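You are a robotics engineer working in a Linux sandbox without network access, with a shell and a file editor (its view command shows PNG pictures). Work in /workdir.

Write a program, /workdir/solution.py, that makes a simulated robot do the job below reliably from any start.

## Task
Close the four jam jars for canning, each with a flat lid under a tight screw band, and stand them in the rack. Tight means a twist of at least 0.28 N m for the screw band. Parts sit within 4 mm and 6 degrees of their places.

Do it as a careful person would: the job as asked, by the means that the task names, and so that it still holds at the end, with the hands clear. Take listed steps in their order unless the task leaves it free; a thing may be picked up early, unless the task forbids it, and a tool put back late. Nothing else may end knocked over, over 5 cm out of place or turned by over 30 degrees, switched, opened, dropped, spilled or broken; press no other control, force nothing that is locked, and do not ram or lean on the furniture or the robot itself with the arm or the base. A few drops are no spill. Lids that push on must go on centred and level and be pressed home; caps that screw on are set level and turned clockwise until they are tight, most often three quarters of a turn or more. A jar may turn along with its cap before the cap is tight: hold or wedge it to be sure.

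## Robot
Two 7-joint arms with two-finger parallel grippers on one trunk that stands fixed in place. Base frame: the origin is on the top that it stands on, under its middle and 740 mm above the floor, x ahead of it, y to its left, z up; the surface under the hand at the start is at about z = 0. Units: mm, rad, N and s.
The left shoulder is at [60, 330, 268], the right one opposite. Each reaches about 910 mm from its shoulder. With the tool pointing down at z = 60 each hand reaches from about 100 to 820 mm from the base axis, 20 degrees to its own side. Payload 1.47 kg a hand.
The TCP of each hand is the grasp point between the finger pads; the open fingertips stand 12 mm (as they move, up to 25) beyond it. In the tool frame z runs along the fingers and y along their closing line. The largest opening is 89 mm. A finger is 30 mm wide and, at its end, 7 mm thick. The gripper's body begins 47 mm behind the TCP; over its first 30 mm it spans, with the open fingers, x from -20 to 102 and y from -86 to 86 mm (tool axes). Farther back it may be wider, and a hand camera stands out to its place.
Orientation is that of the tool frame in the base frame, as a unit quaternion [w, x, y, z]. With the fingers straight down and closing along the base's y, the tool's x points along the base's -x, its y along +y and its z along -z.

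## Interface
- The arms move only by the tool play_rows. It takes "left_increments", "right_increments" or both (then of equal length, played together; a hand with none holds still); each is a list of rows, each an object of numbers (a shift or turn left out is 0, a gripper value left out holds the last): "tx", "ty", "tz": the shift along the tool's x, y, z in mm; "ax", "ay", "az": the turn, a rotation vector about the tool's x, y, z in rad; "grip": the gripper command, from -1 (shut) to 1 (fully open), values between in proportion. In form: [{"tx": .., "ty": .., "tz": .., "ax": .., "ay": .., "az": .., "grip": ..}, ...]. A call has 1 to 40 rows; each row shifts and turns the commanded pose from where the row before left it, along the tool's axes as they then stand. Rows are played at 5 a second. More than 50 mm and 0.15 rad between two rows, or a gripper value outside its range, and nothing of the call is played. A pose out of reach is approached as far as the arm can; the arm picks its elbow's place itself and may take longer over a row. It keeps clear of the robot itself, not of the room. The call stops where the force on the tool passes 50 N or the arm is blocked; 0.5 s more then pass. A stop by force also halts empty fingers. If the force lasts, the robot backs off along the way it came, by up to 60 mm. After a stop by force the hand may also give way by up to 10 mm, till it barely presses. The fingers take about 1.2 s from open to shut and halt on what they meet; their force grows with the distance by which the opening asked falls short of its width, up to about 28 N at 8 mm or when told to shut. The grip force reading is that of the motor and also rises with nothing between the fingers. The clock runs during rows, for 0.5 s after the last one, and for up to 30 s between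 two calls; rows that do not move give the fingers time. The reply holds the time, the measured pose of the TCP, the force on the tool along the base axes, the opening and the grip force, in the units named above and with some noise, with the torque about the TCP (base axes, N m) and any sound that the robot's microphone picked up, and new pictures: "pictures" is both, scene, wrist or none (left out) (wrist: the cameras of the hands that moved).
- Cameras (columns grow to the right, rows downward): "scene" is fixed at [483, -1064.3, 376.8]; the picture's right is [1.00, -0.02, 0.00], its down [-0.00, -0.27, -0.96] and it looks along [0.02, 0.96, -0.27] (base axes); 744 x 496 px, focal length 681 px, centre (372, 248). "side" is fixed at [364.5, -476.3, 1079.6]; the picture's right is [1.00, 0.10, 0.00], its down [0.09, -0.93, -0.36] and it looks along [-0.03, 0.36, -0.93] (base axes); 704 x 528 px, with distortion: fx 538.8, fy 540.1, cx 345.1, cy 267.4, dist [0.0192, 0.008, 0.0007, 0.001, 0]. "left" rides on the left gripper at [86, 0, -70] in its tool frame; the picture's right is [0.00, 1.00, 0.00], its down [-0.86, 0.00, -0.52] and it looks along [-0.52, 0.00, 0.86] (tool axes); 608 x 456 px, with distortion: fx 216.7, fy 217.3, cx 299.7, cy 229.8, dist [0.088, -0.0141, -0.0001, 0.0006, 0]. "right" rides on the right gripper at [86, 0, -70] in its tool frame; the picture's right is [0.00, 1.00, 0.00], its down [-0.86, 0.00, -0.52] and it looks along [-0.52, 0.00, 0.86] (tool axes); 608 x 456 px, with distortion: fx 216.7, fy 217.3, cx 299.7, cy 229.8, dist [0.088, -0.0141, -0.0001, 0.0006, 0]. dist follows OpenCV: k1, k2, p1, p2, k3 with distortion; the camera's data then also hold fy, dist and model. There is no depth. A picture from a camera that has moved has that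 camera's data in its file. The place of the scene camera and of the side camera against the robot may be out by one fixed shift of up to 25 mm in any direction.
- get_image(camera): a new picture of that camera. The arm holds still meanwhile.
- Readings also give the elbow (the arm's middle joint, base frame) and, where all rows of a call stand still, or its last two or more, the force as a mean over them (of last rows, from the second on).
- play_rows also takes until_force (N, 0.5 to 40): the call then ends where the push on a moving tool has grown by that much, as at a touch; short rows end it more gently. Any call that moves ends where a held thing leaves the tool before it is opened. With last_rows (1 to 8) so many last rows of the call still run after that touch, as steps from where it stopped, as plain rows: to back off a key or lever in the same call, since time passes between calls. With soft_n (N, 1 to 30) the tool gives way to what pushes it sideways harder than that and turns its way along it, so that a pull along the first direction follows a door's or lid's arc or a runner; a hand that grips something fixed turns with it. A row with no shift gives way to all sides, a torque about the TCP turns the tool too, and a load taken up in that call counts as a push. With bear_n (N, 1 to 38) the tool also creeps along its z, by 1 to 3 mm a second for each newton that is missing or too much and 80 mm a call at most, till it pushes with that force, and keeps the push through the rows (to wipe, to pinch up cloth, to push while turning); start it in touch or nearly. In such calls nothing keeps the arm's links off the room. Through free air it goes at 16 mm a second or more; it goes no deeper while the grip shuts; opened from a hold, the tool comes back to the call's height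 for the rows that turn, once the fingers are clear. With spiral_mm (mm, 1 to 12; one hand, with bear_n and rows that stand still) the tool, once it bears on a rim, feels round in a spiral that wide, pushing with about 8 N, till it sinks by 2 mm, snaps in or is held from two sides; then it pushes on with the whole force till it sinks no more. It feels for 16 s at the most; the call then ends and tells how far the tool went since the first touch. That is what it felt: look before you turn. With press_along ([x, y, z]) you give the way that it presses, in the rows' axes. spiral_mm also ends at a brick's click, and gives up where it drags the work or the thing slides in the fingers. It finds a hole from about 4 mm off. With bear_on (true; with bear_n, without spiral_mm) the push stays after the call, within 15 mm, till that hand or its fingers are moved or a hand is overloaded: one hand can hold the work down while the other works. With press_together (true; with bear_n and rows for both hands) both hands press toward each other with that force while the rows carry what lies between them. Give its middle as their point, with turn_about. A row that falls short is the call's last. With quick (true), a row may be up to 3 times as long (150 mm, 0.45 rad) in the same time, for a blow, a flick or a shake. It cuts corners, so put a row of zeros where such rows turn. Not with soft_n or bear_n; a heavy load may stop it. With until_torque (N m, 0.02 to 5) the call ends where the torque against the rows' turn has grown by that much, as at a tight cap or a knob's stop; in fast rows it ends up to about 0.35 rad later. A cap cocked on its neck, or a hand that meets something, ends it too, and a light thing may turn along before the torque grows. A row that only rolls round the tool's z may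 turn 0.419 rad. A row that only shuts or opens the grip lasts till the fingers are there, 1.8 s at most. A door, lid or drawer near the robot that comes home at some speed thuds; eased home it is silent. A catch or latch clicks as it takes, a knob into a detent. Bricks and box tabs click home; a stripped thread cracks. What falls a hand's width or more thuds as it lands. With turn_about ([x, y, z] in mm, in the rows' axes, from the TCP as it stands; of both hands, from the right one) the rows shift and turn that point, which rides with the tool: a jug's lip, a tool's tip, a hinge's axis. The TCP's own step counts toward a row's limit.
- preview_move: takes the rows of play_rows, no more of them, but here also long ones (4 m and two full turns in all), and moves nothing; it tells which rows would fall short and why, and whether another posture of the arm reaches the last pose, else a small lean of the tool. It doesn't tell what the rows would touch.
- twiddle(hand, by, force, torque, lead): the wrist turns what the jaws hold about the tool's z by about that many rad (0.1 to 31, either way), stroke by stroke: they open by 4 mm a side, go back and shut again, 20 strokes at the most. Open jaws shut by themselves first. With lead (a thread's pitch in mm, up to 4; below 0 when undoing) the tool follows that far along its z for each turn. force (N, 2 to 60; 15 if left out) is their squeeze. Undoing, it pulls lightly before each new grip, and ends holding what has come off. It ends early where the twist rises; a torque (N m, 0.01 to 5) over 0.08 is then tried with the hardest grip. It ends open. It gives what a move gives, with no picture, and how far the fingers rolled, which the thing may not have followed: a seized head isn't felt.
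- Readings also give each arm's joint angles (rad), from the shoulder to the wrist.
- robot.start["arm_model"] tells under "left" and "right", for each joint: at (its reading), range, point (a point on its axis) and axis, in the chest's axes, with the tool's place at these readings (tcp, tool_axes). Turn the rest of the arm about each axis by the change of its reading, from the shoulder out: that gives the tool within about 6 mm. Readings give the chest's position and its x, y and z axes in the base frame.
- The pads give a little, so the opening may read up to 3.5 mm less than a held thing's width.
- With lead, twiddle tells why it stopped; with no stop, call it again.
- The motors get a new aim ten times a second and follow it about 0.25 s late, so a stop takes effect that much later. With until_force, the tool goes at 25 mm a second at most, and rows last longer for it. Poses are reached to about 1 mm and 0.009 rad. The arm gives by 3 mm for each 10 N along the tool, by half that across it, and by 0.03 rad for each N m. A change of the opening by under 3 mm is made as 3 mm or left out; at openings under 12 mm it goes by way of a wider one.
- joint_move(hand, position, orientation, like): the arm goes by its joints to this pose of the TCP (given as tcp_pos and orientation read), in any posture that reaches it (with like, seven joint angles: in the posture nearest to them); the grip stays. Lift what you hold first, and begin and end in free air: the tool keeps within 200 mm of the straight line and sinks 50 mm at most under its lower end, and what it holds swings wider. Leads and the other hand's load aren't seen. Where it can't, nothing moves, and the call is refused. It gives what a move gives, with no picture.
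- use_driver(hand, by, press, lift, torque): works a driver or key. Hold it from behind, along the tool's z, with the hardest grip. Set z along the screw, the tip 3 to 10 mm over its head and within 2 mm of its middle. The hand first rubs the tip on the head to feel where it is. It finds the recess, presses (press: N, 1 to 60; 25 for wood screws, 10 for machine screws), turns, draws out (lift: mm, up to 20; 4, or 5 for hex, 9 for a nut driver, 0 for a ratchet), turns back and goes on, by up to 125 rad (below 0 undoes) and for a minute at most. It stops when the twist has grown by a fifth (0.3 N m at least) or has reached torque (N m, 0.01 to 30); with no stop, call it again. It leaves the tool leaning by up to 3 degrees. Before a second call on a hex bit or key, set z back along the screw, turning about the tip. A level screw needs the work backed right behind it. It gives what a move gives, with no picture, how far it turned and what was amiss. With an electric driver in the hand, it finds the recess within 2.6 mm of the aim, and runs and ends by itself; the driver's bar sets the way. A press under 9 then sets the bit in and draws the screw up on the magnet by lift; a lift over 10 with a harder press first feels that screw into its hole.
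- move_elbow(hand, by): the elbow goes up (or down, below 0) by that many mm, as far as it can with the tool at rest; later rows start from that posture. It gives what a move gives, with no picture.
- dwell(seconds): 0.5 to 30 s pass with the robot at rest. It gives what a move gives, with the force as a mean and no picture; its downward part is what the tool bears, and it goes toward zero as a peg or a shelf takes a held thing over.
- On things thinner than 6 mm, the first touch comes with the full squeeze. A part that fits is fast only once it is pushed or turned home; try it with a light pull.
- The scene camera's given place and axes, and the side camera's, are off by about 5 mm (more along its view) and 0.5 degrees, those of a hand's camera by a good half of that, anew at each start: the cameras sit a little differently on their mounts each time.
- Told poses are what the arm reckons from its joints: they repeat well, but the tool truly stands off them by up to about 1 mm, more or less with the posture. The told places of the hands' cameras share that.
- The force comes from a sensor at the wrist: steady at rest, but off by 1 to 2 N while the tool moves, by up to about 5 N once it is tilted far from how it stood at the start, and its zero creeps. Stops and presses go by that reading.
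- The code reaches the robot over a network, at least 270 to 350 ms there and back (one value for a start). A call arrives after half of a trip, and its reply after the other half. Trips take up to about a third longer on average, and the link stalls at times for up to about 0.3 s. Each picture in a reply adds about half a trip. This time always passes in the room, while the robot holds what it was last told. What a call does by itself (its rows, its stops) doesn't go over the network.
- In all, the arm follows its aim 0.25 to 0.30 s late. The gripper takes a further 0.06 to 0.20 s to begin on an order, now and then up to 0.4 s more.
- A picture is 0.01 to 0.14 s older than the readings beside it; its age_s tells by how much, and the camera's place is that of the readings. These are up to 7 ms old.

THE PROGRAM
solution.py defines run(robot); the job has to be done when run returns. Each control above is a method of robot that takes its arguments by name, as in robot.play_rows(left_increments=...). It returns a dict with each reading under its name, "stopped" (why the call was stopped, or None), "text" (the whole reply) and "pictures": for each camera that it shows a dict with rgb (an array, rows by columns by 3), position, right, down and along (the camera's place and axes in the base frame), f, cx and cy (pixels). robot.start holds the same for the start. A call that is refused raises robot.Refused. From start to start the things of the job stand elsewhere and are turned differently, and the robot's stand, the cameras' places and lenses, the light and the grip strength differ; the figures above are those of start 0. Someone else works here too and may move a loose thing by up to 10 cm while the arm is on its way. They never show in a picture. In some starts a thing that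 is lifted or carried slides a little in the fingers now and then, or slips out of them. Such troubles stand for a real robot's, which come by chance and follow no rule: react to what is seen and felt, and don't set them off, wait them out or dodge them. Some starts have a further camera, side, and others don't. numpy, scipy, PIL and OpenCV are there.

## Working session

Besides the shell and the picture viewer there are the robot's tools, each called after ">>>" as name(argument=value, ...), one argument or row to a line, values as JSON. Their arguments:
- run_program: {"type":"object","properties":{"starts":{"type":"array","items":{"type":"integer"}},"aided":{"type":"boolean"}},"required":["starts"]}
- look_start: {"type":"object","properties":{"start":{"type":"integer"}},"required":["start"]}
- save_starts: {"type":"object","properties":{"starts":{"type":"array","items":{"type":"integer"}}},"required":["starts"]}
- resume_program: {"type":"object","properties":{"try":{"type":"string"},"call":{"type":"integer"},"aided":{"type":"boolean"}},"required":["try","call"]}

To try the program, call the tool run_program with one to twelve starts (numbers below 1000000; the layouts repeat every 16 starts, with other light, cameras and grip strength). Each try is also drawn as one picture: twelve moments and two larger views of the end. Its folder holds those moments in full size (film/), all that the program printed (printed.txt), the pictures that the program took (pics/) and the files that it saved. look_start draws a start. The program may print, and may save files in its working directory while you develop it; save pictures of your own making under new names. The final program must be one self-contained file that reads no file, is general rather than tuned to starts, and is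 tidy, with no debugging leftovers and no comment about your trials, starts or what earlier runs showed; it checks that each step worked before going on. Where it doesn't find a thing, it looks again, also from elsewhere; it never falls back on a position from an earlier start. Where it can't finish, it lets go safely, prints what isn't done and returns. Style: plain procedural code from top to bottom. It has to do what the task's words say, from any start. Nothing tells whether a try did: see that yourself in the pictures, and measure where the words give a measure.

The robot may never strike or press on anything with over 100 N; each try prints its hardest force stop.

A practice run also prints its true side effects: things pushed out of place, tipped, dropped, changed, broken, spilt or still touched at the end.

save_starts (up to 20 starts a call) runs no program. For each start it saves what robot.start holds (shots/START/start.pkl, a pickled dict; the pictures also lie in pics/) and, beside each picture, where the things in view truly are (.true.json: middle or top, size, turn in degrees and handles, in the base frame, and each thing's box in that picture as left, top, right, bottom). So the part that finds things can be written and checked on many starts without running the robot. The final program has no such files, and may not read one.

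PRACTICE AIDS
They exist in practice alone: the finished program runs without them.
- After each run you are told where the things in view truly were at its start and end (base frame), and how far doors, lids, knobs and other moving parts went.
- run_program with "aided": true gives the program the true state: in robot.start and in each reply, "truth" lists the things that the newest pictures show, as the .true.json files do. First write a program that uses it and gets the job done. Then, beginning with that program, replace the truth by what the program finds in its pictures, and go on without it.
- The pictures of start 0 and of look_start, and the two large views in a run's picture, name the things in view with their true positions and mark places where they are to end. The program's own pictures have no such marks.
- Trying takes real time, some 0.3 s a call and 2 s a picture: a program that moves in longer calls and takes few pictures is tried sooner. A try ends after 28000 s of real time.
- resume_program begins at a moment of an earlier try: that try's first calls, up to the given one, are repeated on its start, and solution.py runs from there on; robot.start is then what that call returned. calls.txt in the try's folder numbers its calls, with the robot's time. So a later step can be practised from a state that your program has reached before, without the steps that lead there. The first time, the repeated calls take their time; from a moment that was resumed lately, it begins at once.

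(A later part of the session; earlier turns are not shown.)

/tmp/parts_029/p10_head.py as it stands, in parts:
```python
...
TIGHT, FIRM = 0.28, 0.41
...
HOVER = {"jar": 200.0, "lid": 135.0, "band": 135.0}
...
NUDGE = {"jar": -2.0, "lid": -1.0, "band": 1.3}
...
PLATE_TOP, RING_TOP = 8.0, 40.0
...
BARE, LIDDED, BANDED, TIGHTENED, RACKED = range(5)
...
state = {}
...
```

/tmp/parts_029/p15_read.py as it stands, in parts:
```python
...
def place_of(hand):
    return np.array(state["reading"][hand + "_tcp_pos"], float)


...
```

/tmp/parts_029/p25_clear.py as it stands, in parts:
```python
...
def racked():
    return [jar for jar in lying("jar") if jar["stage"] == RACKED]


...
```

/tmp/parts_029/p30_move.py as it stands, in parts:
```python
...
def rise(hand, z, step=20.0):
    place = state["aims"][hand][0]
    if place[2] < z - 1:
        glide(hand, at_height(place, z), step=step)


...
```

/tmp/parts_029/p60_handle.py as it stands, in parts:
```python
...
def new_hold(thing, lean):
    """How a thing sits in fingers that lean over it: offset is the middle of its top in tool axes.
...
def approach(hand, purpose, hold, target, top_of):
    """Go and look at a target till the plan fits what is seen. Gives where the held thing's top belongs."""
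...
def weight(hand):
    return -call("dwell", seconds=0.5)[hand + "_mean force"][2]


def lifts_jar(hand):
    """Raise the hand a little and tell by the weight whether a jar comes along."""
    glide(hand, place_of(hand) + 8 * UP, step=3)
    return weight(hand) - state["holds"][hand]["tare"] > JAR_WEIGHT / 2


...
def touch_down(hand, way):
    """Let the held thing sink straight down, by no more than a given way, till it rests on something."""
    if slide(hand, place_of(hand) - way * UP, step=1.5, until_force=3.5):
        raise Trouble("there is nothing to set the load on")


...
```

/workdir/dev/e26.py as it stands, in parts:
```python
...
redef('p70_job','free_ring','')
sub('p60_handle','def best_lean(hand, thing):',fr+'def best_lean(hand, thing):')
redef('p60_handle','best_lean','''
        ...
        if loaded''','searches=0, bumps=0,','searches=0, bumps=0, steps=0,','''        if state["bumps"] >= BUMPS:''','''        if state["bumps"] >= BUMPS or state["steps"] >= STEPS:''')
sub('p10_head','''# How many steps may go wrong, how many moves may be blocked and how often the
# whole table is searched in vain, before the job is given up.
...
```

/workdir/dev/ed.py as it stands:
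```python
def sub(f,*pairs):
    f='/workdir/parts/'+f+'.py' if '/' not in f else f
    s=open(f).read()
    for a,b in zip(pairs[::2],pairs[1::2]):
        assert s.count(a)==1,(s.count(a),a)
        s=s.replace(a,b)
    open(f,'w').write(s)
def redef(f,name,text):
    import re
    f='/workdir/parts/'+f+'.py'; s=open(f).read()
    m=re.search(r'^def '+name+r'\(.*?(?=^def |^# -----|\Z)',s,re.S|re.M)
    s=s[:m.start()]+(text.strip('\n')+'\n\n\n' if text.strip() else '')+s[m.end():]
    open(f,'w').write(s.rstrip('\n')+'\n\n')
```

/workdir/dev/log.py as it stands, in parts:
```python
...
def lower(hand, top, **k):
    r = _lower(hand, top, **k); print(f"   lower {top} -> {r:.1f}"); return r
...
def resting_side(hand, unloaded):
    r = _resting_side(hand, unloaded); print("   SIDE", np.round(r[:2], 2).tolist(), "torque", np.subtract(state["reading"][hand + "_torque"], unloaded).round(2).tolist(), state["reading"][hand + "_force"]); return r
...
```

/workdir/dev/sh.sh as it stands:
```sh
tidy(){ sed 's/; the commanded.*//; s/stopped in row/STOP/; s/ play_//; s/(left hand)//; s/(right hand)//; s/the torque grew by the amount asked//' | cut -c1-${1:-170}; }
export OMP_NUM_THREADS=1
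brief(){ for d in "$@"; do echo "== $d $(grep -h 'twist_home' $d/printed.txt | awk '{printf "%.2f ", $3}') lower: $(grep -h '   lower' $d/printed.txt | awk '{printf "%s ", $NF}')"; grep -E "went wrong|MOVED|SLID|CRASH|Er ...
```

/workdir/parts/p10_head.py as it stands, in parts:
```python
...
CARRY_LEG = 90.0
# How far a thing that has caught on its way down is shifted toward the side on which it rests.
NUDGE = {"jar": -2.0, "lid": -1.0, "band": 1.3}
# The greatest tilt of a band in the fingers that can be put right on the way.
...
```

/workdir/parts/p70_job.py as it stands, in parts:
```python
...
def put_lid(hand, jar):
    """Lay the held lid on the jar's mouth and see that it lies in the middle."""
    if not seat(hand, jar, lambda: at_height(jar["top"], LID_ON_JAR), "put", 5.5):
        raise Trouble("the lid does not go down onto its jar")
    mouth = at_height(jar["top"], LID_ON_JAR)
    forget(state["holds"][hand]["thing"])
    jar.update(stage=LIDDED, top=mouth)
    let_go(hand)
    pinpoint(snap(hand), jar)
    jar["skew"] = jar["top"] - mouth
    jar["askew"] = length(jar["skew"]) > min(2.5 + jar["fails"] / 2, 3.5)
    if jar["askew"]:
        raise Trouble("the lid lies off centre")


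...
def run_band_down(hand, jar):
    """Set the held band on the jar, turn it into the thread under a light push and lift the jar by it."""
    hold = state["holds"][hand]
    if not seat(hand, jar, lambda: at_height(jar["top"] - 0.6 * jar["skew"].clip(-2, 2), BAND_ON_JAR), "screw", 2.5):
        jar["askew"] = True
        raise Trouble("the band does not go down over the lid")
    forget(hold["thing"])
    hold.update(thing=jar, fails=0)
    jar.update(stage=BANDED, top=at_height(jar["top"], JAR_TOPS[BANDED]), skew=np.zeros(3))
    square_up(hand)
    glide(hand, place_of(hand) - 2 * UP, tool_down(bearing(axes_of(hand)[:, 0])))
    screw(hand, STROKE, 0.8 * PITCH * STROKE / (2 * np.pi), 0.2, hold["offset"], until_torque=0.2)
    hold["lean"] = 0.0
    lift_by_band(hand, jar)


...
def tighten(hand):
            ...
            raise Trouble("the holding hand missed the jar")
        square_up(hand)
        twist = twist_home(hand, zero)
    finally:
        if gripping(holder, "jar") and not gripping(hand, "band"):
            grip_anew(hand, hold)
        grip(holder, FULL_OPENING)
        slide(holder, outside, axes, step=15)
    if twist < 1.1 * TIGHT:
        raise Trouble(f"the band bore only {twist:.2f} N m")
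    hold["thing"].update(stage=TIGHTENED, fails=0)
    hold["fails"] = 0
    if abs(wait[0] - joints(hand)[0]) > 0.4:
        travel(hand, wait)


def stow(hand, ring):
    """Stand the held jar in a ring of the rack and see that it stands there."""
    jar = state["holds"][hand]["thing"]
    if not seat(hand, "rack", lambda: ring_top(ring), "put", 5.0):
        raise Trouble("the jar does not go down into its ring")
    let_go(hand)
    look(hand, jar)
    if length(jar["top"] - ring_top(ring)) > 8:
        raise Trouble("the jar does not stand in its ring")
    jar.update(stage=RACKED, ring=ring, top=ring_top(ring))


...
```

```bash
cd /workdir; source dev/sh.sh; N=8 W=150 brief runs/029_*; cat dev/build.py; grep -n "MODE\|mode" dev/log.py | head -20
```

```text
== runs/029_start165 0.55 0.58 0.61 0.58  lower: -0.0 2.0 0.1 0.0 0.1 -0.3 0.4 0.3 0.4 0.4 1.5 0.6 0.3 1.0 
      1 All four jars are closed tight and stand in the rack.
== runs/029_start176 0.58 0.42 0.42 0.51  lower: -1.7 0.7 0.9 0.5 0.1 0.4 1.0 -1.6 0.1 -0.1 0.3 -7.7 10.9 10.3 9.9 10.2 11.3 11.7 11.7 10.3 11.5 11.7 11.8 10.2 10.3 11.4 11.9 10.7 5.1 0.1 0.4 0.9 
      1 A step went wrong: the fingers missed the band
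      1    MOVED band [ 595.  -415.7   14.5] [ 517.2 -462.3   14.5] []
      1    SLID [-1.  -0.   0.5] by [-0.7 -0.  -7.9] lean -0.006 []
      1    SLID [ 0.  -0.4  5.5] by [ 0.1  0.  -3. ] lean 0.005 []
      1    SLID [-1.6  0.3 13. ] by [-1.6  0.3  4.5] lean 0.007 []
      1    SLID [-0.1  0.1  8.5] by [ 0.4 -0.3 -8.1] lean 0.001 []
      4 A step went wrong: the lid does not go down onto its jar
      1    SLID [ 0.5  0.2 13.5] by [-0.5 -0.3  5. ] lean -0.001 []
== runs/029_start177 0.54 0.51 0.52 0.58  lower: 1.8 0.0 0.6 2.1 0.0 1.1 0.7 0.3 0.2 1.1 0.4 1.0 -0.1 0.3 0.6 
      1 All four jars are closed tight and stand in the rack.
== runs/029_start178 0.56 0.51 0.57 0.53  lower: 0.3 2.2 0.5 1.8 0.2 1.1 1.5 1.5 0.7 1.5 0.2 1.0 4.9 4.0 3.9 -0.0 -0.1 
      1    SLID [ 1.3 -0.3  6.6] by [ 2.4 -1.  -1.5] lean -0.018 []
      1    SLID [-1.5  0.3  5.8] by [-1.3  0.3 -3.3] lean -0.000 []
      1    SLID [-0.1  1.3  2.5] by [ 0.4  1.3 -6.2] lean 0.007 []
      1 All four jars are closed tight and stand in the rack.
== runs/029_start180 0.42 0.42 0.32 0.54  lower: 0.9 1.6 2.8 1.0 1.3 0.4 0.8 -0.2 -0.3 1.5 0.2 0.8 0.6 0.2 -0.1 -0.3 0.5 
      1    SLID [-4.1 -1.3  5.1] by [-5.1 -0.6 -2.3] lean -0.053 []
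      1    SLID [ 6.1 -1.2  9. ] by [ 6.1 -1.2  0.5] lean -0.004 []
      1    SLID [-2.  -0.5 11.3] by [-2.  -0.5  2.8] lean -0.007 []
      1 All four jars are closed tight and stand in the rack.
== runs/029_start184 0.43 0.64 0.60 0.62  lower: 0.1 0.5 0.4 0.2 0.3 0.3 0.6 0.7 0.9 1.0 1.1 -0.1 0.8 0.6 
      1 All four jars are closed tight and stand in the rack.
== runs/029_start188 0.47 0.50 0.52 0.47  lower: 0.4 1.2 25.1 25.1 25.7 26.8 0.6 0.7 0.8 1.2 1.9 0.2 1.0 2.2 0.5 0.0 0.1 0.8 
      1 A step went wrong: the jar does not go down into its ring
      1 All four jars are closed tight and stand in the rack.
== runs/029_start191 0.58 0.52 0.63 0.63  lower: 0.3 0.9 0.3 0.6 0.7 5.8 2.8 4.5 0.2 -0.1 -0.2 0.0 0.7 1.0 0.1 0.4 0.4 0.7 
      1 All four jars are closed tight and stand in the rack.
import sys,glob,re
src='\n\n\n'.join(open(f).read().strip('\n') for f in sorted(glob.glob('/workdir/parts/p*.py')))+'\n'
for m in sys.argv[1:]:
    if m=='aided':
        sys.path.insert(0,'/workdir/dev'); from off import *
        W=[]
        for s in range(16):
            T=truth(s); L,(n,o),_=true_room(T)
            W.append(dict(leaflet=L.tolist(),wall=(n.tolist(),float(o)),rack=true_rack(T).tolist(),things=[(t['kind'],t['top'].tolist()) for t in true_things(T)]))
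        src+='WORLDS='+repr(W)+'\n'
    src+=open(f'/workdir/dev/{m}.py').read()
open('/workdir/solution.py','w').write(src); compile(src,'s','exec'); print(src.count('\n'),'lines')
```

```bash
cd /workdir; source dev/sh.sh; grep -vE "^\s*\[[0-9]+\] " runs/029_start176/printed.txt | grep -n "" | sed -n '/-7.7/,$p' | tidy 140 | head -120; grep -vE "^\s*\[[0-9]+\] " runs/029_start176/printed.txt | grep -B8 -e "-> -7.7" | tidy 140
```

```text
100:   lower [252.    2.2  78.3] -> -7.7
101:   SIDE [-0.6, -0.8] torque [-0.04, 0.03, 0.01] [-0.8, 0.2, -0.4]
102:   SLID [-0.1  0.1  8.5] by [ 0.4 -0.3 -8.1] lean 0.001 []
103:   pin jar [252.4   2.2  76. ] by [0.4 0.  0. ] []
104:   lower [253.    3.   78.3] -> 10.9
105:   SIDE [-0.25, 0.75] torque [0.03, 0.01, -0.01] [-0.8, 1.0, 0.3]
106:   hold [0.3 0.8 8.5] by [0.3 0.7 0. ] lean 0.001 []
107:   pin jar [252.5   2.4  76. ] by [0.2 0.2 0. ] []
108:   lower [253.2   2.2  78.3] -> 10.3
109:   SIDE [0.25, 0.75] torque [0.03, -0.01, 0.01] [-0.2, 0.3, -0.5]
110:   hold [0.3 0.6 8.5] by [ 0.  -0.2  0. ] lean 0.001 []
111:   pin jar [252.5   2.2  76. ] by [-0.  -0.2  0. ] []
112:   lower [252.7   1.3  78.3] -> 9.9
113:   SIDE [0.45, -0.89] torque [-0.04, -0.02, -0.01] [-0.7, -0.2, 2.1]
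114:TROUBLE in put_lid the lid does not go down onto its jar
115:A step went wrong: the lid does not go down onto its jar
116:MAKE_SAFE (real 2037)
117:SURVEY 0 (real 2044)
118:PUT_LID right jar[252.5   2.2  76. ] (real 2044)
119:   hold [0.5 0.5 8.5] by [ 0.2 -0.   0. ] lean 0.001 []
120:   pin jar [252.6   2.2  76. ] by [0.1 0.  0. ] []
121:   lower [252.6   2.2  78.3] -> 10.2
122:   SIDE [0.62, -0.78] torque [-0.05, -0.04, -0.01] [-0.7, -0.2, 2.1]
123:   hold [1.1 0.5 8.5] by [ 0.6 -0.   0. ] lean 0.001 []
124:   pin jar [252.4   2.2  76. ] by [-0.2  0.   0. ] []
125:   lower [251.8   3.   78.3] -> 11.3
126:   SIDE [0.92, -0.39] torque [-0.03, -0.07, 0.01] [0.5, 0.1, 1.5]
127:   hold [1.  0.8 8.5] by [-0.2  0.3 -0. ] lean 0.001 []
128:   pin jar [252.4   2.3  76. ] by [-0.   0.1  0. ] []
129:   lower [251.    3.2  78.3] -> 11.7
130:   SIDE [0.93, -0.37] torque [-0.02, -0.05, -0.02] [-0.3, 0.0, 2.1]
131:   hold [1.1 0.5 8.5] by [ 0.1 -0.3  0. ] lean 0.001 []
132:   pin jar [252.4   2.3  76. ] by [ 0. -0.  0.] []
133:   lower [250.5   3.3  78.3] -> 11.7
134:   SIDE [0.51, -0.86] torque [-0.05, -0.03, 0.0] [-0.2, -0.1, 1.8]
135:TROUBLE in put_lid the lid does not go down onto its jar
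136:A step went wrong: the lid does not go down onto its jar
137:MAKE_SAFE (real 2126)
138:SURVEY 0 (real 2132)
139:PUT_LID right jar[252.4   2.3  76. ] (real 2132)
140:   hold [0.4 0.4 8.5] by [-0.8 -0.1 -0. ] lean 0.001 []
141:   pin jar [252.4   2.2  76. ] by [ 0.  -0.1  0. ] []
142:   lower [252.4   2.2  78.3] -> 10.3
143:   SIDE [0.78, -0.62] torque [-0.04, -0.05, 0.0] [-0.4, -0.3, 2.1]
144:   hold [1.  0.9 8.5] by [0.7 0.5 0. ] lean 0.001 []
145:   pin jar [252.6   2.   76. ] by [ 0.2 -0.2  0. ] []
146:   lower [251.9   2.6  78.3] -> 11.5
147:   SIDE [0.95, -0.32] torque [-0.03, -0.09, 0.0] [0.1, 0.1, 1.7]
148:   hold [0.8 0.5 8.5] by [-0.2 -0.4 -0. ] lean 0.001 []
149:   pin jar [252.4   2.1  76. ] by [-0.2  0.1  0. ] []
150:   lower [250.9   2.8  78.3] -> 11.7
151:   SIDE [1.0, 0.0] torque [0.0, -0.09, 0.0] [0.1, 0.3, 1.5]
152:   hold [0.5 0.3 8.5] by [-0.3 -0.2 -0. ] lean 0.001 []
153:   pin jar [252.4   2.1  76. ] by [-0.1  0.   0. ] []
154:   lower [250.3   2.7  78.3] -> 11.8
155:   SIDE [0.86, -0.51] torque [-0.03, -0.05, 0.0] [0.0, 0.2, 1.9]
156:TROUBLE in put_lid the lid does not go down onto its jar
157:A step went wrong: the lid does not go down onto its jar
158:MAKE_SAFE (real 2210)
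159:SURVEY 0 (real 2215)
160:PUT_LID right jar[252.4   2.1  76. ] (real 2216)
161:   hold [0.3 0.3 8.5] by [-0.2 -0.  -0. ] lean 0.001 []
162:   pin jar [252.5   2.2  76. ] by [0.1 0.1 0. ] []
163:   lower [252.5   2.2  78.3] -> 10.2
164:   SIDE [0.25, 0.5] torque [0.02, -0.01, 0.02] [0.3, 0.7, -0.2]
165:   hold [1.1 0.8 8.5] by [0.8 0.5 0. ] lean 0.001 []
166:   pin jar [252.5   2.1  76. ] by [ 0.  -0.1  0. ] []
167:   lower [252.2   1.6  78.3] -> 10.3
168:   SIDE [0.97, 0.24] torque [0.01, -0.04, -0.02] [-0.4, -0.7, 2.2]
169:   hold [0.8 0.6 8.5] by [-0.2 -0.2 -0. ] lean 0.001 []
170:   pin jar [252.3   2.2  76. ] by [-0.1  0.1  0. ] []
171:   lower [251.2   1.6  78.3] -> 11.4
172:   SIDE [0.83, -0.55] torque [-0.04, -0.06, 0.0] [0.7, 0.1, 1.7]
173:   hold [0.8 0.5 8.5] by [-0.  -0.1 -0. ] lean 0.001 []
174:   pin jar [252.3   2.2  76. ] by [-0.1  0.   0. ] []
175:   lower [250.6   2.3  78.3] -> 11.9
176:   SIDE [0.99, -0.16] torque [-0.01, -0.06, -0.01] [0.2, 0.2, 2.0]
177:TROUBLE in put_lid the lid does not go down onto its jar
178:A step went wrong: the lid does not go down onto its jar
179:MAKE_SAFE (real 2289)
180:SURVEY 0 (real 2294)
181:PUT_LID right jar[252.3   2.2  76. ] (real 2294)
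182:   hold [0.9 0.5 8.5] by [ 0.1 -0.   0. ] lean 0.001 []
183:   pin jar [252.2   2.1  76. ] by [-0.  -0.1  0. ] []
184:   lower [252.2   2.1  78.3] -> 10.7
185:   SIDE [0.75, 0.0] torque [0.0, -0.03, 0.0] [0.8, 0.4, 0.6]
186:   SLID [ 0.5  0.2 13.5] by [-0.5 -0.3  5. ] lean -0.001 []
187:   pin jar [252.2   2.2  76. ] by [-0.   0.2  0. ] []
188:   lower [251.5   2.2  78.3] -> 5.1
189:   pin jar [251.6   1.5  78.3] by [-0.6 -0.7  0. ] []
190:TAKE right band[ 185.  -225.    14.5] 0.4 (real 2329)
191:   pin band [ 186.2 -224.9   14.5] by [1.2 0.1 0. ] []
192:SET_ASIDE right (real 2347)
193:   hold [-1.4  0.9 13. ] by [-0.4  0.9 -0.2] lean 0.400 []
194:   lower [330.  150.   14.5] -> 0.1
195:TAKE right band[330.3 150.9  14.5] 0.0 (real 2377)
196:   pin band [329.6 150.4  14.5] by [-0.7 -0.5  0. ] []
197:RUN_BAND_DOWN right jar[251.6   1.5  78.3] (real 2395)
198:   hold [0.  0.1 8. ] by [ 0.1  0.1 -0.4] lean -0.005 []
199:   pin jar [251.8   2.3  78.3] by [0.2 0.8 0. ] []
200:   lower [252.2   2.8  85.5] -> 0.4
201:TIGHTEN right (real 2459)
202:   hold [-0.5 -0.3  8. ] by [-0.5 -0.5 -0. ] lean 0.001 []
203:TWIST_HOME right -0.016666666666666666 (real 2542)
204:   -> twist_home 0.51
205:STOW right 0 (real 2640)
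206:   hold [ 0.6 -0.2  7.5] by [ 1.1  0.1 -0.6] lean -0.003 []
207:   lower [371.1 -97.6  88.5] -> 0.9
208:   pin jar [371.8 -97.6  89.4] by [0.5 0.  0. ] []
209:CHECK_RACK (real 2707)
210:MAKE_SAFE (real 2715)
211:All four jars are closed tight and stand in the rack.
212:END real 2716
213:                                                                                                                                        
   SLID [-1.6  0.3 13. ] by [-1.6  0.3  4.5] lean 0.007 []
   lower [451.8 -59.2  88.5] -> 0.3
   pin jar [451.9 -59.4  88.8] by [-0.1  0.6  0. ] []
TAKE right lid[116.  30.  25.] 0.0 (real 1909)
   pin lid [114.5  29.   25. ] by [-1.5 -1.   0. ] []
PUT_LID right jar[254.   6.  76.] (real 1942)
   hold [-0.5  0.4 16.6] by [-0.6  0.4  0. ] lean 0.000 []
   pin jar [252.    2.2  76. ] by [-2.  -3.8  0. ] []
   lower [252.    2.2  78.3] -> -7.7
```

```bash
cd /workdir; source dev/sh.sh; grep -B14 -A62 -m1 -e "-> 25.1" runs/029_start188/printed.txt | tidy 150; echo ======; grep -B48 -A2 "twist_home -> 0.32\|twist_home.* 0.32" runs/029_start180/printed.txt | tidy 170
```

```text
  [121] r joint t=247.4 p=[377.4, 202.4, 182.0] yaw=173 F=[0.3, -0.1, 0.1] Tz=0.0 w=88.9  
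  [122] r joint t=249.3 p=[295.2, 142.1, 202.9] yaw=161 F=[0.3, -0.4, 0.1] Tz=0.01 w=88.9  {'QERR': [0.12, -0.0, -0.12, 0.0, -0.0, -0.0, 0.0]}
  [123] r joint t=250.9 p=[204.3, 42.9, 240.5] yaw=147 F=[0.4, -0.1, 0.1] Tz=-0.01 w=88.9  
  [124] r joint t=253.5 p=[317.9, -221.3, 399.7] yaw=23 F=[0.3, -0.1, 0.2] Tz=-0.02 w=88.9  
  [125] r joint t=256.5 p=[99.1, -446.6, 470.4] yaw=-80 F=[0.4, -0.1, 0.2] Tz=-0.02 w=88.9  
  [126] r joint t=257.9 p=[99.1, -557.0, 419.9] yaw=-80 F=[0.2, -0.1, 0.2] Tz=-0.01 w=88.9  
  [127] l joint t=259.5 p=[388.0, 315.1, 257.3] yaw=-47 F=[0.0, -0.3, -2.4] Tz=0.0 w=59.6  
  [128] l joint t=261.1 p=[304.1, 326.5, 240.2] yaw=-23 F=[0.3, -0.3, -2.5] Tz=0.0 w=59.6  
  [129] l joint t=262.6 p=[235.6, 338.6, 199.1] yaw=3 F=[-0.4, 0.1, -2.7] Tz=0.01 w=59.6  
  [131] picture p024 left
   hold [ 2.  -0.5  5.3] by [ 1.5 -0.6 -2.2] lean 0.003 []
  [132] l dwell t=265.2 p=[235.7, 339.1, 200.2] yaw=3 F=[0.01, 0.0, -2.53] Tz=-0.01 w=59.6  
  [133] l x6 t=267.3 p=[312.9, 344.4, 200.3] yaw=3 F=[0.1, -0.6, -2.8] Tz=0.01 w=59.6  
  [134] l x20 force4 t=271.9 p=[313.5, 343.7, 118.9] yaw=3 F=[0.3, 0.2, -2.5] Tz=0.0 w=59.6 STOP 19 : F
   lower [314.7 344.4  88.5] -> 25.1
  [135] l x1 t=272.9 p=[313.2, 344.4, 118.5] yaw=3 F=[1.4, -0.3, -2.7] Tz=-0.01 w=59.6  
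   SIDE [0.45, -0.89] torque [-0.06, -0.03, 0.0] [1.4, -0.3, -2.7]
  [136] l x3 t=274.4 p=[312.9, 344.1, 126.9] yaw=3 F=[0.2, -0.1, -2.6] Tz=0.0 w=59.6  
  [137] l dwell t=275.7 p=[312.8, 344.3, 127.1] yaw=3 F=[0.07, -0.17, -2.62] Tz=0.0 w=59.6  
  [138] l x4 t=277.3 p=[312.3, 344.3, 200.2] yaw=3 F=[0.1, -0.2, -2.8] Tz=0.01 w=59.6  
  [139] l joint t=279.0 p=[232.3, 339.2, 199.6] yaw=3 F=[-0.1, 0.0, -2.6] Tz=0.0 w=59.6  
  [141] picture p025 left
   hold [ 1.8 -0.1  6.9] by [-0.1  0.5  1.7] lean -0.002 []
  [142] l dwell t=281.7 p=[232.4, 339.2, 199.6] yaw=3 F=[-0.01, 0.06, -2.55] Tz=0.0 w=59.6  
  [143] l x6 t=283.8 p=[312.6, 346.1, 199.4] yaw=3 F=[0.1, -0.1, -2.6] Tz=-0.01 w=59.6  
  [144] l x20 force4 t=288.3 p=[312.8, 345.7, 120.5] yaw=3 F=[0.1, -0.4, -2.4] Tz=0.0 w=59.6 STOP 19 : F
   lower [314.3 346.1  88.5] -> 25.1
  [145] l x1 t=289.4 p=[312.6, 346.1, 120.8] yaw=3 F=[0.4, -2.0, -0.7] Tz=-0.01 w=59.6  
   SIDE [0.71, -0.71] torque [-0.09, -0.09, -0.01] [0.4, -2.0, -0.7]
  [146] l x4 t=291.1 p=[312.2, 346.1, 129.2] yaw=3 F=[0.3, 0.0, -2.6] Tz=-0.01 w=59.6  
  [147] l dwell t=292.4 p=[312.2, 346.1, 129.1] yaw=3 F=[0.21, -0.05, -2.63] Tz=0.0 w=59.6  
  [148] l x4 t=294.0 p=[312.3, 346.8, 200.1] yaw=3 F=[-0.2, 0.1, -2.5] Tz=0.0 w=59.6  
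  [149] l joint t=295.6 p=[233.8, 339.9, 199.9] yaw=3 F=[0.0, -0.1, -2.6] Tz=0.01 w=59.6  
  [151] picture p026 left
   hold [0.7 0.2 7.5] by [-1.1  0.3  0.6] lean -0.019 []
  [152] l dwell t=298.3 p=[233.7, 339.9, 200.1] yaw=3 F=[0.04, -0.05, -2.7] Tz=0.01 w=59.6  
  [153] l x6 t=300.4 p=[312.8, 347.3, 200.0] yaw=3 F=[-0.1, 0.4, -2.6] Tz=-0.01 w=59.6  
  [154] l x20 force4 t=304.9 p=[312.9, 346.9, 121.8] yaw=3 F=[-0.1, 0.0, -2.7] Tz=0.0 w=59.6 STOP 19 : F
   lower [313.  347.1  88.5] -> 25.7
  [155] l x1 t=306.0 p=[312.7, 347.1, 121.5] yaw=3 F=[0.4, -1.1, -1.5] Tz=0.0 w=59.6  
   SIDE [0.35, -0.94] torque [-0.08, -0.03, -0.01] [0.4, -1.1, -1.5]
  [156] l x3 t=307.4 p=[312.3, 347.1, 129.0] yaw=3 F=[0.2, 0.1, -2.7] Tz=0.0 w=59.6  
  [157] l dwell t=308.8 p=[312.2, 347.1, 128.8] yaw=3 F=[0.16, 0.05, -2.69] Tz=0.0 w=59.6  
  [158] l x4 t=310.4 p=[311.6, 347.6, 199.3] yaw=3 F=[0.1, -0.3, -2.7] Tz=0.0 w=59.6  
  [159] l joint t=312.0 p=[234.0, 340.2, 199.6] yaw=3 F=[0.2, 0.0, -2.4] Tz=0.0 w=59.6  
  [161] picture p027 left
   hold [0.5 0.2 7.3] by [-0.2 -0.  -0.3] lean -0.035 []
  [162] l dwell t=314.7 p=[234.3, 340.2, 199.8] yaw=3 F=[0.1, -0.07, -2.39] Tz=0.0 w=59.6  
  [163] l x6 t=316.7 p=[311.8, 348.3, 199.6] yaw=3 F=[-0.2, 0.2, -2.5] Tz=0.01 w=59.6  
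  [164] l x20 force4 t=321.3 p=[313.0, 348.4, 122.6] yaw=3 F=[-0.1, -0.5, -2.5] Tz=0.0 w=59.6 STOP 19 : F
   lower [312.5 348.7  88.5] -> 26.8
  [165] l x1 t=322.3 p=[312.9, 348.5, 122.8] yaw=3 F=[1.0, -2.2, -0.6] Tz=0.0 w=59.6  
   SIDE [0.47, -0.88] torque [-0.19, -0.1, 0.0] [1.0, -2.2, -0.6]
  [166] l x4 t=324.0 p=[312.3, 348.6, 130.2] yaw=3 F=[-0.1, -0.1, -2.7] Tz=0.0 w=59.6  
  [167] l dwell t=325.3 p=[312.3, 348.6, 130.4] yaw=3 F=[-0.12, -0.02, -2.64] Tz=0.0 w=59.6  
  [168] l x4 t=326.9 p=[313.2, 348.7, 199.3] yaw=3 F=[-0.1, 0.1, -2.9] Tz=0.0 w=59.6  
TROUBLE in stow the jar does not go down into its ring
A step went wrong: the jar does not go down into its ring
MAKE_SAFE (real 844)
  [169] l dwell t=328.2 p=[313.0, 348.6, 199.7] yaw=3 F=[-0.16, -0.07, -2.84] Tz=0.0 w=59.6  
  [170] l grip-1.00 t=329.3 p=[313.0, 348.6, 199.7] yaw=3 F=[-0.16, -0.05, -2.85] Tz=0.0 w=59.6  
SURVEY 0 (real 850)
STOW left 0 (real 850)
  [171] l joint t=331.0 p=[233.8, 340.4, 200.1] yaw=3 F=[-0.3, 0.0, -2.6] Tz=0.01 w=59.6  
  [173] picture p028 left
   hold [ 0.6 -0.1  7.5] by [ 0.  -0.3  0.2] lean -0.037 []
  [174] l dwell t=333.7 p=[233.9, 340.5, 199.9] yaw=3 F=[-0.15, 0.03, -2.55] Tz=0.0 w=59.6  
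  [175] l x6 t=335.7 p=[314.6, 345.2, 199.6] yaw=3 F=[-0.5, 0.1, -2.6] Tz=0.0 w=59.6  
  [176] l x19 force4 t=340.4 p=[314.1, 345.0, 105.2] yaw=3 F=[-0.4, 0.1, -2.9] Tz=0.01 w=59.6  
  [177] l x13 force3.5 t=343.0 p=[314.5, 345.2, 96.6] yaw=3 F=[0.0, 0.3, -2.9] Tz=-0.01 w=59.6 STOP 9 : F
   lower [314.6 345.   88.5] -> 0.6
  [178] l grip0.71 t=344.4 p=[314.8, 345.2, 96.7] yaw=3 F=[0.09, 0.3, -1.02] Tz=0.0 w=75.9  
  [179] l x4 t=346.2 p=[314.5, 345.3, 164.8] yaw=3 F=[-0.1, 0.1, -0.5] Tz=0.01 w=75.9  
  [180] picture p029 left
   pin jar [315.3 345.3  89.1] by [0.5 0.  0. ] []
TAKE left lid[593. 312.  25.] 0.0 (real 898)
  [181] l grip0.57 t=349.5 p=[314.5, 345.2, 164.4] yaw=3 F=[-0.23, 0.19, -0.53] Tz=0.0 w=70.0  
======
```

```bash
cd /workdir; source dev/sh.sh; n=$(grep -n "twist_home 0.32" runs/029_start180/printed.txt | cut -d: -f1); sed -n "$((n-75)),$((n+2))p" runs/029_start180/printed.txt | tidy 130; for d in runs/01[1-9]_* runs/02*; do grep -A2 -E "lower .* 88.5\] -> [0-9]{2}" $d/printed.txt | grep -E "lower|SIDE" | sed "s|^|${d#runs/}|" | cut -c1-110; done | head -70
```

```text
024_start4   lower [413.8 -55.7  88.5] -> 86.8
024_start4   SIDE [-0.24, 0.97] torque [0.04, 0.01, 0.01] [0.2, 0.2, -3.2]
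024_start4   lower [414.2 -57.9  88.5] -> 85.5
024_start4   SIDE [0.0, 1.0] torque [0.04, 0.0, 0.0] [-0.1, 0.0, -1.3]
024_start4   lower [413.8 -59.2  88.5] -> 85.8
024_start4   SIDE [0.1, -1.0] torque [-0.1, -0.01, -0.02] [0.0, 1.0, -0.9]
024_start4   lower [413.5 -56.   88.5] -> 85.7
024_start4   SIDE [-0.08, -1.0] torque [-0.13, 0.01, 0.01] [0.2, 0.8, -1.3]
024_start4   lower [413.6 -55.9  88.5] -> 86.1
024_start4   SIDE [0.71, 0.71] torque [0.04, -0.04, -0.01] [0.2, 0.1, -1.5]
024_start4   lower [412.1 -57.1  88.5] -> 86.2
024_start4   SIDE [-0.89, 0.45] torque [0.02, 0.04, 0.0] [0.5, 0.3, -1.5]
024_start4   lower [414.2 -57.7  88.5] -> 86.0
024_start4   SIDE [1.0, 0.0] torque [0.0, -0.07, -0.01] [0.2, 0.0, -1.0]
024_start4   lower [412.2 -57.   88.5] -> 86.0
024_start4   SIDE [0.45, 0.89] torque [0.04, -0.02, 0.0] [0.8, 0.2, -1.7]
027_start3   lower [ 377.3 -137.7   88.5] -> 25.2
027_start3   SIDE [-0.3, 0.95] torque [0.16, 0.05, -0.04] [-0.3, 1.6, 0.0]
027_start3   lower [ 377.9 -139.4   88.5] -> 29.3
027_start3   SIDE [0.24, -0.97] torque [-0.04, -0.01, -0.01] [0.3, -0.6, 0.0]
029_start188   lower [314.7 344.4  88.5] -> 25.1
029_start188   SIDE [0.45, -0.89] torque [-0.06, -0.03, 0.0] [1.4, -0.3, -2.7]
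029_start188   lower [314.3 346.1  88.5] -> 25.1
029_start188   SIDE [0.71, -0.71] torque [-0.09, -0.09, -0.01] [0.4, -2.0, -0.7]
029_start188   lower [313.  347.1  88.5] -> 25.7
029_start188   SIDE [0.35, -0.94] torque [-0.08, -0.03, -0.01] [0.4, -1.1, -1.5]
029_start188   lower [312.5 348.7  88.5] -> 26.8
029_start188   SIDE [0.47, -0.88] torque [-0.19, -0.1, 0.0] [1.0, -2.2, -0.6]sed: invalid option -- '7'
Usage: sed [OPTION]... {script-only-if-no-other-script} [input-file]...

  -n, --quiet, --silent
                 suppress automatic printing of pattern space
      --debug
                 annotate program execution
  -e script, --expression=script
                 add the script to the commands to be executed
  -f script-file, --file=script-file
                 add the contents of script-file to the commands to be executed
  --follow-symlinks
                 follow symlinks when processing in place
  -i[SUFFIX], --in-place[=SUFFIX]
                 edit files in place (makes backup if SUFFIX supplied)
  -l N, --line-length=N
                 specify the desired line-wrap length for the 'l' command
  --posix
                 disable all GNU extensions.
  -E, -r, --regexp-extended
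                 use extended regular expressions in the script
                 (for portability use POSIX -E).
  -s, --separate
                 consider files as separate rather than as a single,
                 continuous long stream.
      --sandbox
                 operate in sandbox mode (disable e/r/w commands).
  -u, --unbuffered
                 load minimal amounts of data from the input files and flush
                 the output buffers more often
  -z, --null-data
                 separate lines by NUL characters
      --help     display this help and exit
      --version  output version information and exit

If no -e, --expression, -f, or --file option is given, then the first
non-option argument is taken as the sed script to interpret.  All
remaining arguments are names of input files; if no input files are
specified, then the standard input is read.

GNU sed home page: <https://www.gnu.org/software/sed/>.
General help using GNU software: <https://www.gnu.org/gethelp/>.
```

```bash
cd /workdir; source dev/sh.sh; n=$(grep -nE "twist_home 0.3[12]" runs/029_start180/printed.txt | cut -d: -f1); sed -n "$((n-85)),$((n+1))p" runs/029_start180/printed.txt | tidy 125 | sed 's/p=\[[^]]*\]//'
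```

```text
  [345] r x40 torque0.15 t=679.8  yaw=-4 F=[-2.6, 1.0, -7.1] Tz=0.05 w=60.5  
  [346] r x40 torque0.15 t=682.1  yaw=-17 F=[-0.3, -0.5, -4.7] Tz=-0.05 w=60.5 STOP 8 : 
  [347] r x2 t=683.4  yaw=-18 F=[0.6, -0.7, -3.0] Tz=0.17 w=60.5  
  [348] r dwell t=684.7  yaw=-18 F=[0.49, -0.87, -2.96] Tz=0.18 w=60.5  
  [349] r dwell t=686.0  yaw=-18 F=[0.5, -0.9, -2.93] Tz=0.2 w=60.5  
  [350] r x2 t=687.2  yaw=-19 F=[-0.3, -1.0, -2.1] Tz=0.36 w=60.5  
  [351] r dwell t=688.5  yaw=-19 F=[0.02, -0.98, -2.56] Tz=0.33 w=60.5  
  [352] r dwell t=689.8  yaw=-19 F=[0.05, -1.0, -2.63] Tz=0.28 w=60.5  
  [353] r x2 t=691.1  yaw=-21 F=[-0.1, -0.8, -2.0] Tz=0.31 w=60.5  
  [354] r dwell t=692.4  yaw=-21 F=[-0.3, -0.87, -1.55] Tz=0.3 w=60.5  
  [355] r dwell t=693.7  yaw=-21 F=[-0.21, -0.87, -1.4] Tz=0.25 w=60.5  
  [356] r x2 t=694.9  yaw=-22 F=[-0.2, -0.9, -2.3] Tz=0.28 w=60.5  
  [357] r dwell t=696.2  yaw=-22 F=[-0.28, -0.58, -2.67] Tz=0.26 w=60.5  
  [358] r dwell t=697.5  yaw=-22 F=[-0.28, -0.55, -2.81] Tz=0.26 w=60.5  
  [359] r x2 t=698.8  yaw=-24 F=[0.1, -1.1, -1.9] Tz=0.13 w=59.9  
  [360] r dwell t=700.0  yaw=-24 F=[-0.1, -1.16, -1.45] Tz=0.11 w=59.9  
  [361] r dwell t=701.4  yaw=-24 F=[-0.04, -1.23, -1.32] Tz=0.12 w=59.9  
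GRIP_ANEW right 7 3.245554621614267 (real 1646)
  [362] r grip0.71 t=702.8  yaw=-24 F=[-0.26, -0.92, -0.95] Tz=-0.01 w=76.3  
  [363] r x1 t=703.8  yaw=-24 F=[-0.2, -0.9, -0.7] Tz=-0.01 w=76.3  
  [364] r x11 t=706.8  yaw=162 F=[-0.2, -1.0, -0.7] Tz=-0.01 w=76.3  
  [365] r grip-1.00 t=709.0  yaw=162 F=[-0.36, -0.87, -0.55] Tz=0.02 w=60.5  
  [366] r x40 torque0.15 t=710.2  yaw=161 F=[0.7, -1.1, -0.6] Tz=-0.23 w=60.5 STOP 2 : 
  [367] r x2 t=711.4  yaw=161 F=[-0.3, -1.4, -0.7] Tz=0.11 w=60.5  
  [368] r dwell t=712.7  yaw=161 F=[-0.3, -1.16, -0.81] Tz=0.1 w=60.5  
  [369] r dwell t=714.0  yaw=161 F=[-0.36, -1.14, -0.81] Tz=0.12 w=60.5  
  [370] r x2 t=715.2  yaw=159 F=[-0.2, -1.3, -0.6] Tz=0.33 w=60.5  
  [371] r dwell t=716.5  yaw=159 F=[-0.21, -1.2, -0.71] Tz=0.3 w=60.5  
  [372] r dwell t=717.9  yaw=159 F=[-0.1, -1.22, -0.68] Tz=0.29 w=60.5  
  [373] r x2 t=719.1  yaw=158 F=[-0.3, -1.0, -0.8] Tz=0.28 w=60.5  
  [374] r dwell t=720.4  yaw=158 F=[-0.21, -0.84, -0.8] Tz=0.26 w=60.5  
  [375] r dwell t=721.7  yaw=158 F=[-0.17, -0.83, -0.8] Tz=0.26 w=60.5  
  [376] r x2 t=722.9  yaw=156 F=[-0.2, -0.5, -0.7] Tz=0.15 w=59.9  
  [377] r dwell t=724.2  yaw=156 F=[-0.39, -0.72, -0.75] Tz=0.13 w=59.9  
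  [378] r dwell t=725.5  yaw=156 F=[-0.42, -0.79, -0.75] Tz=0.12 w=59.9  
  [379] r x2 t=726.7  yaw=155 F=[-0.4, -0.8, -0.5] Tz=0.14 w=59.9  
  [380] r dwell t=728.0  yaw=155 F=[-0.45, -0.87, -0.55] Tz=0.13 w=59.9  
  [381] r dwell t=729.3  yaw=155 F=[-0.47, -0.88, -0.55] Tz=0.12 w=59.9  
GRIP_ANEW right 7 0.12825451950684047 (real 1722)
  [382] r grip0.71 t=730.8  yaw=155 F=[-0.39, -0.89, -0.71] Tz=0.0 w=76.0  
  [383] r x1 t=731.8  yaw=155 F=[-0.4, -0.9, -0.6] Tz=0.0 w=76.0  
  [384] r x1 t=732.8  yaw=162 F=[-0.3, -1.0, -0.9] Tz=0.0 w=76.0  
  [385] r grip-1.00 t=735.0  yaw=162 F=[-0.32, -1.19, -0.61] Tz=-0.01 w=60.5  
  [386] r x40 torque0.15 t=736.1  yaw=161 F=[1.9, -1.7, 0.0] Tz=-0.24 w=60.5 STOP 2 : 
  [387] r x2 t=737.6  yaw=160 F=[1.1, -2.2, -0.8] Tz=0.14 w=60.5  
  [388] r dwell t=738.9  yaw=160 F=[1.02, -1.78, -0.81] Tz=0.16 w=60.5  
  [389] r dwell t=740.1  yaw=160 F=[0.94, -1.63, -0.83] Tz=0.16 w=60.5  
  [390] r x2 t=741.4  yaw=159 F=[0.8, -2.0, -1.0] Tz=0.3 w=60.5  
  [391] r dwell t=742.7  yaw=159 F=[0.36, -1.95, -0.9] Tz=0.27 w=60.5  
  [392] r dwell t=744.0  yaw=159 F=[0.22, -1.91, -0.83] Tz=0.27 w=60.5  
  [393] r x2 t=745.2  yaw=158 F=[-0.3, -1.5, -0.8] Tz=0.28 w=60.5  
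  [394] r dwell t=746.5  yaw=158 F=[-0.39, -1.45, -0.73] Tz=0.26 w=60.5  
  [395] r dwell t=747.8  yaw=158 F=[-0.4, -1.49, -0.71] Tz=0.24 w=60.5  
  [396] r x2 t=749.1  yaw=156 F=[-0.2, -1.3, -1.0] Tz=0.13 w=59.9  
  [397] r dwell t=750.4  yaw=156 F=[-0.18, -1.36, -0.78] Tz=0.12 w=59.9  
  [398] r dwell t=751.6  yaw=156 F=[-0.15, -1.35, -0.78] Tz=0.11 w=59.9  
  [399] r x2 t=752.9  yaw=155 F=[-0.6, -1.1, -0.6] Tz=0.12 w=59.9  
  [400] r dwell t=754.2  yaw=155 F=[-0.47, -1.15, -0.68] Tz=0.11 w=59.9  
  [401] r dwell t=755.5  yaw=155 F=[-0.45, -1.14, -0.7] Tz=0.11 w=59.9  
GRIP_ANEW right 7 0.12594212293126955 (real 1800)
  [402] r grip0.71 t=756.9  yaw=154 F=[-0.43, -1.07, -0.75] Tz=0.0 w=76.3  
  [403] r x1 t=758.0  yaw=154 F=[-0.4, -0.8, -0.7] Tz=0.0 w=76.3  
  [404] r x1 t=759.0  yaw=162 F=[-0.3, -1.0, -0.6] Tz=-0.01 w=76.3  
  [405] r grip-1.00 t=761.1  yaw=161 F=[-0.4, -0.96, -0.31] Tz=0.0 w=60.5  
  [406] r x40 torque0.15 t=762.3  yaw=161 F=[0.2, -1.1, -0.7] Tz=-0.16 w=60.5 STOP 2 : 
  [407] r x2 t=763.5  yaw=160 F=[-0.2, -1.3, -0.7] Tz=0.21 w=60.5  
  [408] r dwell t=764.8  yaw=160 F=[-0.59, -0.89, -0.75] Tz=0.2 w=60.5  
  [409] r dwell t=766.1  yaw=160 F=[-0.68, -0.81, -0.76] Tz=0.21 w=60.5  
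  [410] r x2 t=767.3  yaw=159 F=[-0.2, -1.3, -0.7] Tz=0.33 w=60.5  
  [411] r dwell t=768.6  yaw=159 F=[0.12, -1.39, -0.84] Tz=0.3 w=60.5  
  [412] r dwell t=769.9  yaw=159 F=[0.19, -1.47, -0.85] Tz=0.31 w=60.5  
  [413] r x2 t=771.2  yaw=157 F=[-0.2, -1.1, -0.7] Tz=0.27 w=60.5  
  [414] r dwell t=772.5  yaw=157 F=[-0.42, -0.94, -0.81] Tz=0.28 w=60.5  
  [415] r dwell t=773.8  yaw=157 F=[-0.46, -0.9, -0.81] Tz=0.27 w=60.5  
  [416] r x2 t=775.0  yaw=156 F=[-0.1, -1.1, -1.0] Tz=0.24 w=60.5  
  [417] r dwell t=776.3  yaw=156 F=[-0.22, -1.09, -0.87] Tz=0.23 w=60.5  
  [418] r dwell t=777.6  yaw=156 F=[-0.21, -1.11, -0.88] Tz=0.21 w=60.5  
  [419] r x2 t=778.9  yaw=154 F=[-0.6, -1.0, -0.8] Tz=0.13 w=59.9  
  [420] r dwell t=780.2  yaw=154 F=[-0.57, -0.96, -0.71] Tz=0.12 w=59.9  
  [421] r dwell t=781.5  yaw=154 F=[-0.55, -0.91, -0.71] Tz=0.11 w=59.9  
GRIP_ANEW right 7 0.1263070877147034 (real 1873)
  [422] r grip0.71 t=782.9  yaw=154 F=[-0.45, -1.06, -0.9] Tz=0.0 w=76.3  
  [423] r x1 t=783.9  yaw=154 F=[-0.4, -1.0, -0.9] Tz=0.0 w=76.3  
  [424] r x1 t=785.0  yaw=161 F=[-0.4, -1.0, -1.0] Tz=-0.01 w=76.3  
  [425] r grip-1.00 t=787.3  yaw=161 F=[-0.47, -1.09, -0.52] Tz=-0.01 w=60.5  
   -> twist_home 0.31999999999999995
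  [426] l grip1.00 t=789.0  yaw=37 F=[-0.39, 0.92, -0.82] Tz=0.14 w=88.4  
```

```bash
cd /workdir; for d in runs/01[1-9]_* runs/02*; do grep -h 'twist_home' $d/printed.txt | awk -v d=$d '{printf "%.2f %s\n", $3, d}'; done | sort -n | awk '{a[NR]=$0} END{print NR; for(i=1;i<=22;i++) print a[i]}'; grep -E "TWIST_HOME|twist_home" runs/029_start180/printed.txt
```

```text
291
0.32 runs/029_start180
0.34 runs/013_start68
0.34 runs/023_start133
0.35 runs/020_start109
0.35 runs/020_start96
0.36 runs/013_start75
0.37 runs/014_start94
0.37 runs/020_start99
0.39 runs/028_start167
0.40 runs/011_start57
0.40 runs/013_start69
0.41 runs/013_start67
0.41 runs/013_start77
0.41 runs/013_start77
0.41 runs/020_start111
0.41 runs/023_start139
0.41 runs/025_start146
0.41 runs/025_start152
0.41 runs/028_start166
0.42 runs/011_start60
0.42 runs/011_start62
0.42 runs/014_start90
TWIST_HOME left 0.006666666666666667 (real 487)
   -> twist_home 0.4166666666666667
TWIST_HOME right 0.016666666666666666 (real 1055)
   -> twist_home 0.42000000000000004
TWIST_HOME right 0.0033333333333333335 (real 1504)
   -> twist_home 0.31999999999999995
TWIST_HOME right -0.016666666666666666 (real 2262)
   -> twist_home 0.54
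```

```bash
cd /workdir/dev; export OMP_NUM_THREADS=1; cat > e27.py <<'E'
from ed import *
redef('p60_handle','seat','''
def seat(hand, target, top_of, purpose):
    """Lower the held thing into its place, looking and aiming anew where it catches. False where it stays out.

    A lid that has slid up in the fingers comes down only till their tips meet the jar. A jar whose foot has entered
    its ring follows the ring's push. A band that seems to stand too high but lifts its jar has found the thread.
    """
    hold, shift = state["holds"][hand], np.zeros(3)
    kind = hold["thing"]["kind"]
    for _ in range(4):
        top = approach(hand, purpose, hold, target, top_of)
        hold["tare"], unloaded = weight(hand), state["reading"][hand + "_torque"]
        slid = max((new_hold(hold["thing"], hold["lean"])["offset"] - hold["offset"])[2], 0)
        high = lower(hand, top + shift)
        if abs(high) < LEEWAY[kind] + slid * (kind == "lid"):
            return True
        entered = kind == "jar" and high < RING_TOP - PLATE_TOP - 4
        shift = 0.7 * shift + (1.0 if entered else NUDGE[kind]) * resting_side(hand, unloaded)
        if lifts_jar(hand):
            touch_down(hand, 20)
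            hold["offset"][2] = place_of(hand)[2] - top[2]
            return True
        rise(hand, HOVER[kind])
    return False
''')
sub('p70_job','"put", 5.5)','"put")','"screw", 2.5)','"screw")','"put", 5.0)','"put")',
'''    if twist < 1.1 * TIGHT:''','''    if twist < TIGHT * (1.1 if hold["thing"]["fails"] < 3 else 1.0):''')
sub('p10_head','''# How far a thing that has caught on its way down is shifted toward the side on which it rests.
''','''# How far off its height a thing may come to rest and count as seated, and how far
# one that has caught on its way down is shifted toward the side on which it rests.
LEEWAY = {"jar": 5.0, "lid": 5.5, "band": 2.5}
''')
E
python e27.py; cat > lean.py <<'E'

_free_ring=free_ring
def free_ring(hand,hold):
    n=len(racked()); want=(0.2,0.4,-0.2,0.6)[n%4]
    if hold["thing"]["stage"]==TIGHTENED and abs(hold["lean"]-want)>0.1 and hold["thing"]["shifts"]<4: return None
    return _free_ring(hand,hold)
E
python build.py log lean; tail -30 log.py
```

```text
2140 lines
def _true(near, reach=45):
    return [(t["name"].split()[-1], t["centre"], t["tilt"], t["yaw"]) for t in DEV["truth"] or [] if t["name"].split()[-1] in RADIUS and apart(np.array(t["centre"]), near) < reach]
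_look = look
def look(hand, target):
    DEV["target"] = target; before = [(t, t["top"].copy()) for t in lying()]; r = _look(hand, target)
    for t, top in before:
        if length(t["top"] - top) > 8: print("   MOVED", t["kind"], top, t["top"], _true(t["top"]))
    if not r: print("   NOTCALM")
    return r
_pinpoint = pinpoint
def pinpoint(picture, thing):
    top = thing["top"].copy(); r = _pinpoint(picture, thing); print("   pin", thing["kind"] + " UPTURNED" * thing["upturned"], thing["top"], "by", thing["top"] - top, _true(thing["top"], 20)); return r
_check_hold = check_hold
def check_hold(hand, picture):
    h = state["holds"][hand]; o = h["offset"].copy(); l = h["lean"]; r = _check_hold(hand, picture)
    print("   SLID" if length(h["offset"] - o) > 2.8 or abs(h["lean"] - l) > 0.03 else "   hold", h["offset"], "by", h["offset"] - o, f"lean {h['lean']:.3f}", [(k, (np.array(c) - place_of(hand)) @ axes_of(hand), t, y) for k, c, t, y in _true(place_of(hand), 30) if c[2] > 95]); return r
_take_stock = take_stock
def take_stock(pictures):
    m = missing(); _take_stock(pictures); print("   STOCK missing", len(missing()), *[f"{t['kind']}{t['stage'] or ''}{t['top'].round().astype(int).tolist()}" for t in m if t["found"]], "rack", state["rack"])
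_resting_side = resting_side
def resting_side(hand, unloaded):
    r = _resting_side(hand, unloaded); print("   SIDE", np.round(r[:2], 2).tolist(), "torque", np.subtract(state["reading"][hand + "_torque"], unloaded).round(2).tolist(), state["reading"][hand + "_force"]); return r
_run = run
def run(robot):
    DEV["keys"] = set(robot.start)
    pickle.dump(robot.start, open("start.pkl", "wb"))
    try: _run(robot)
    except Exception: print("CRASH", traceback.format_exc())
    print(f"END real {time.time() - DEV['t0']:.0f}")
    print(" " * 2500)
```

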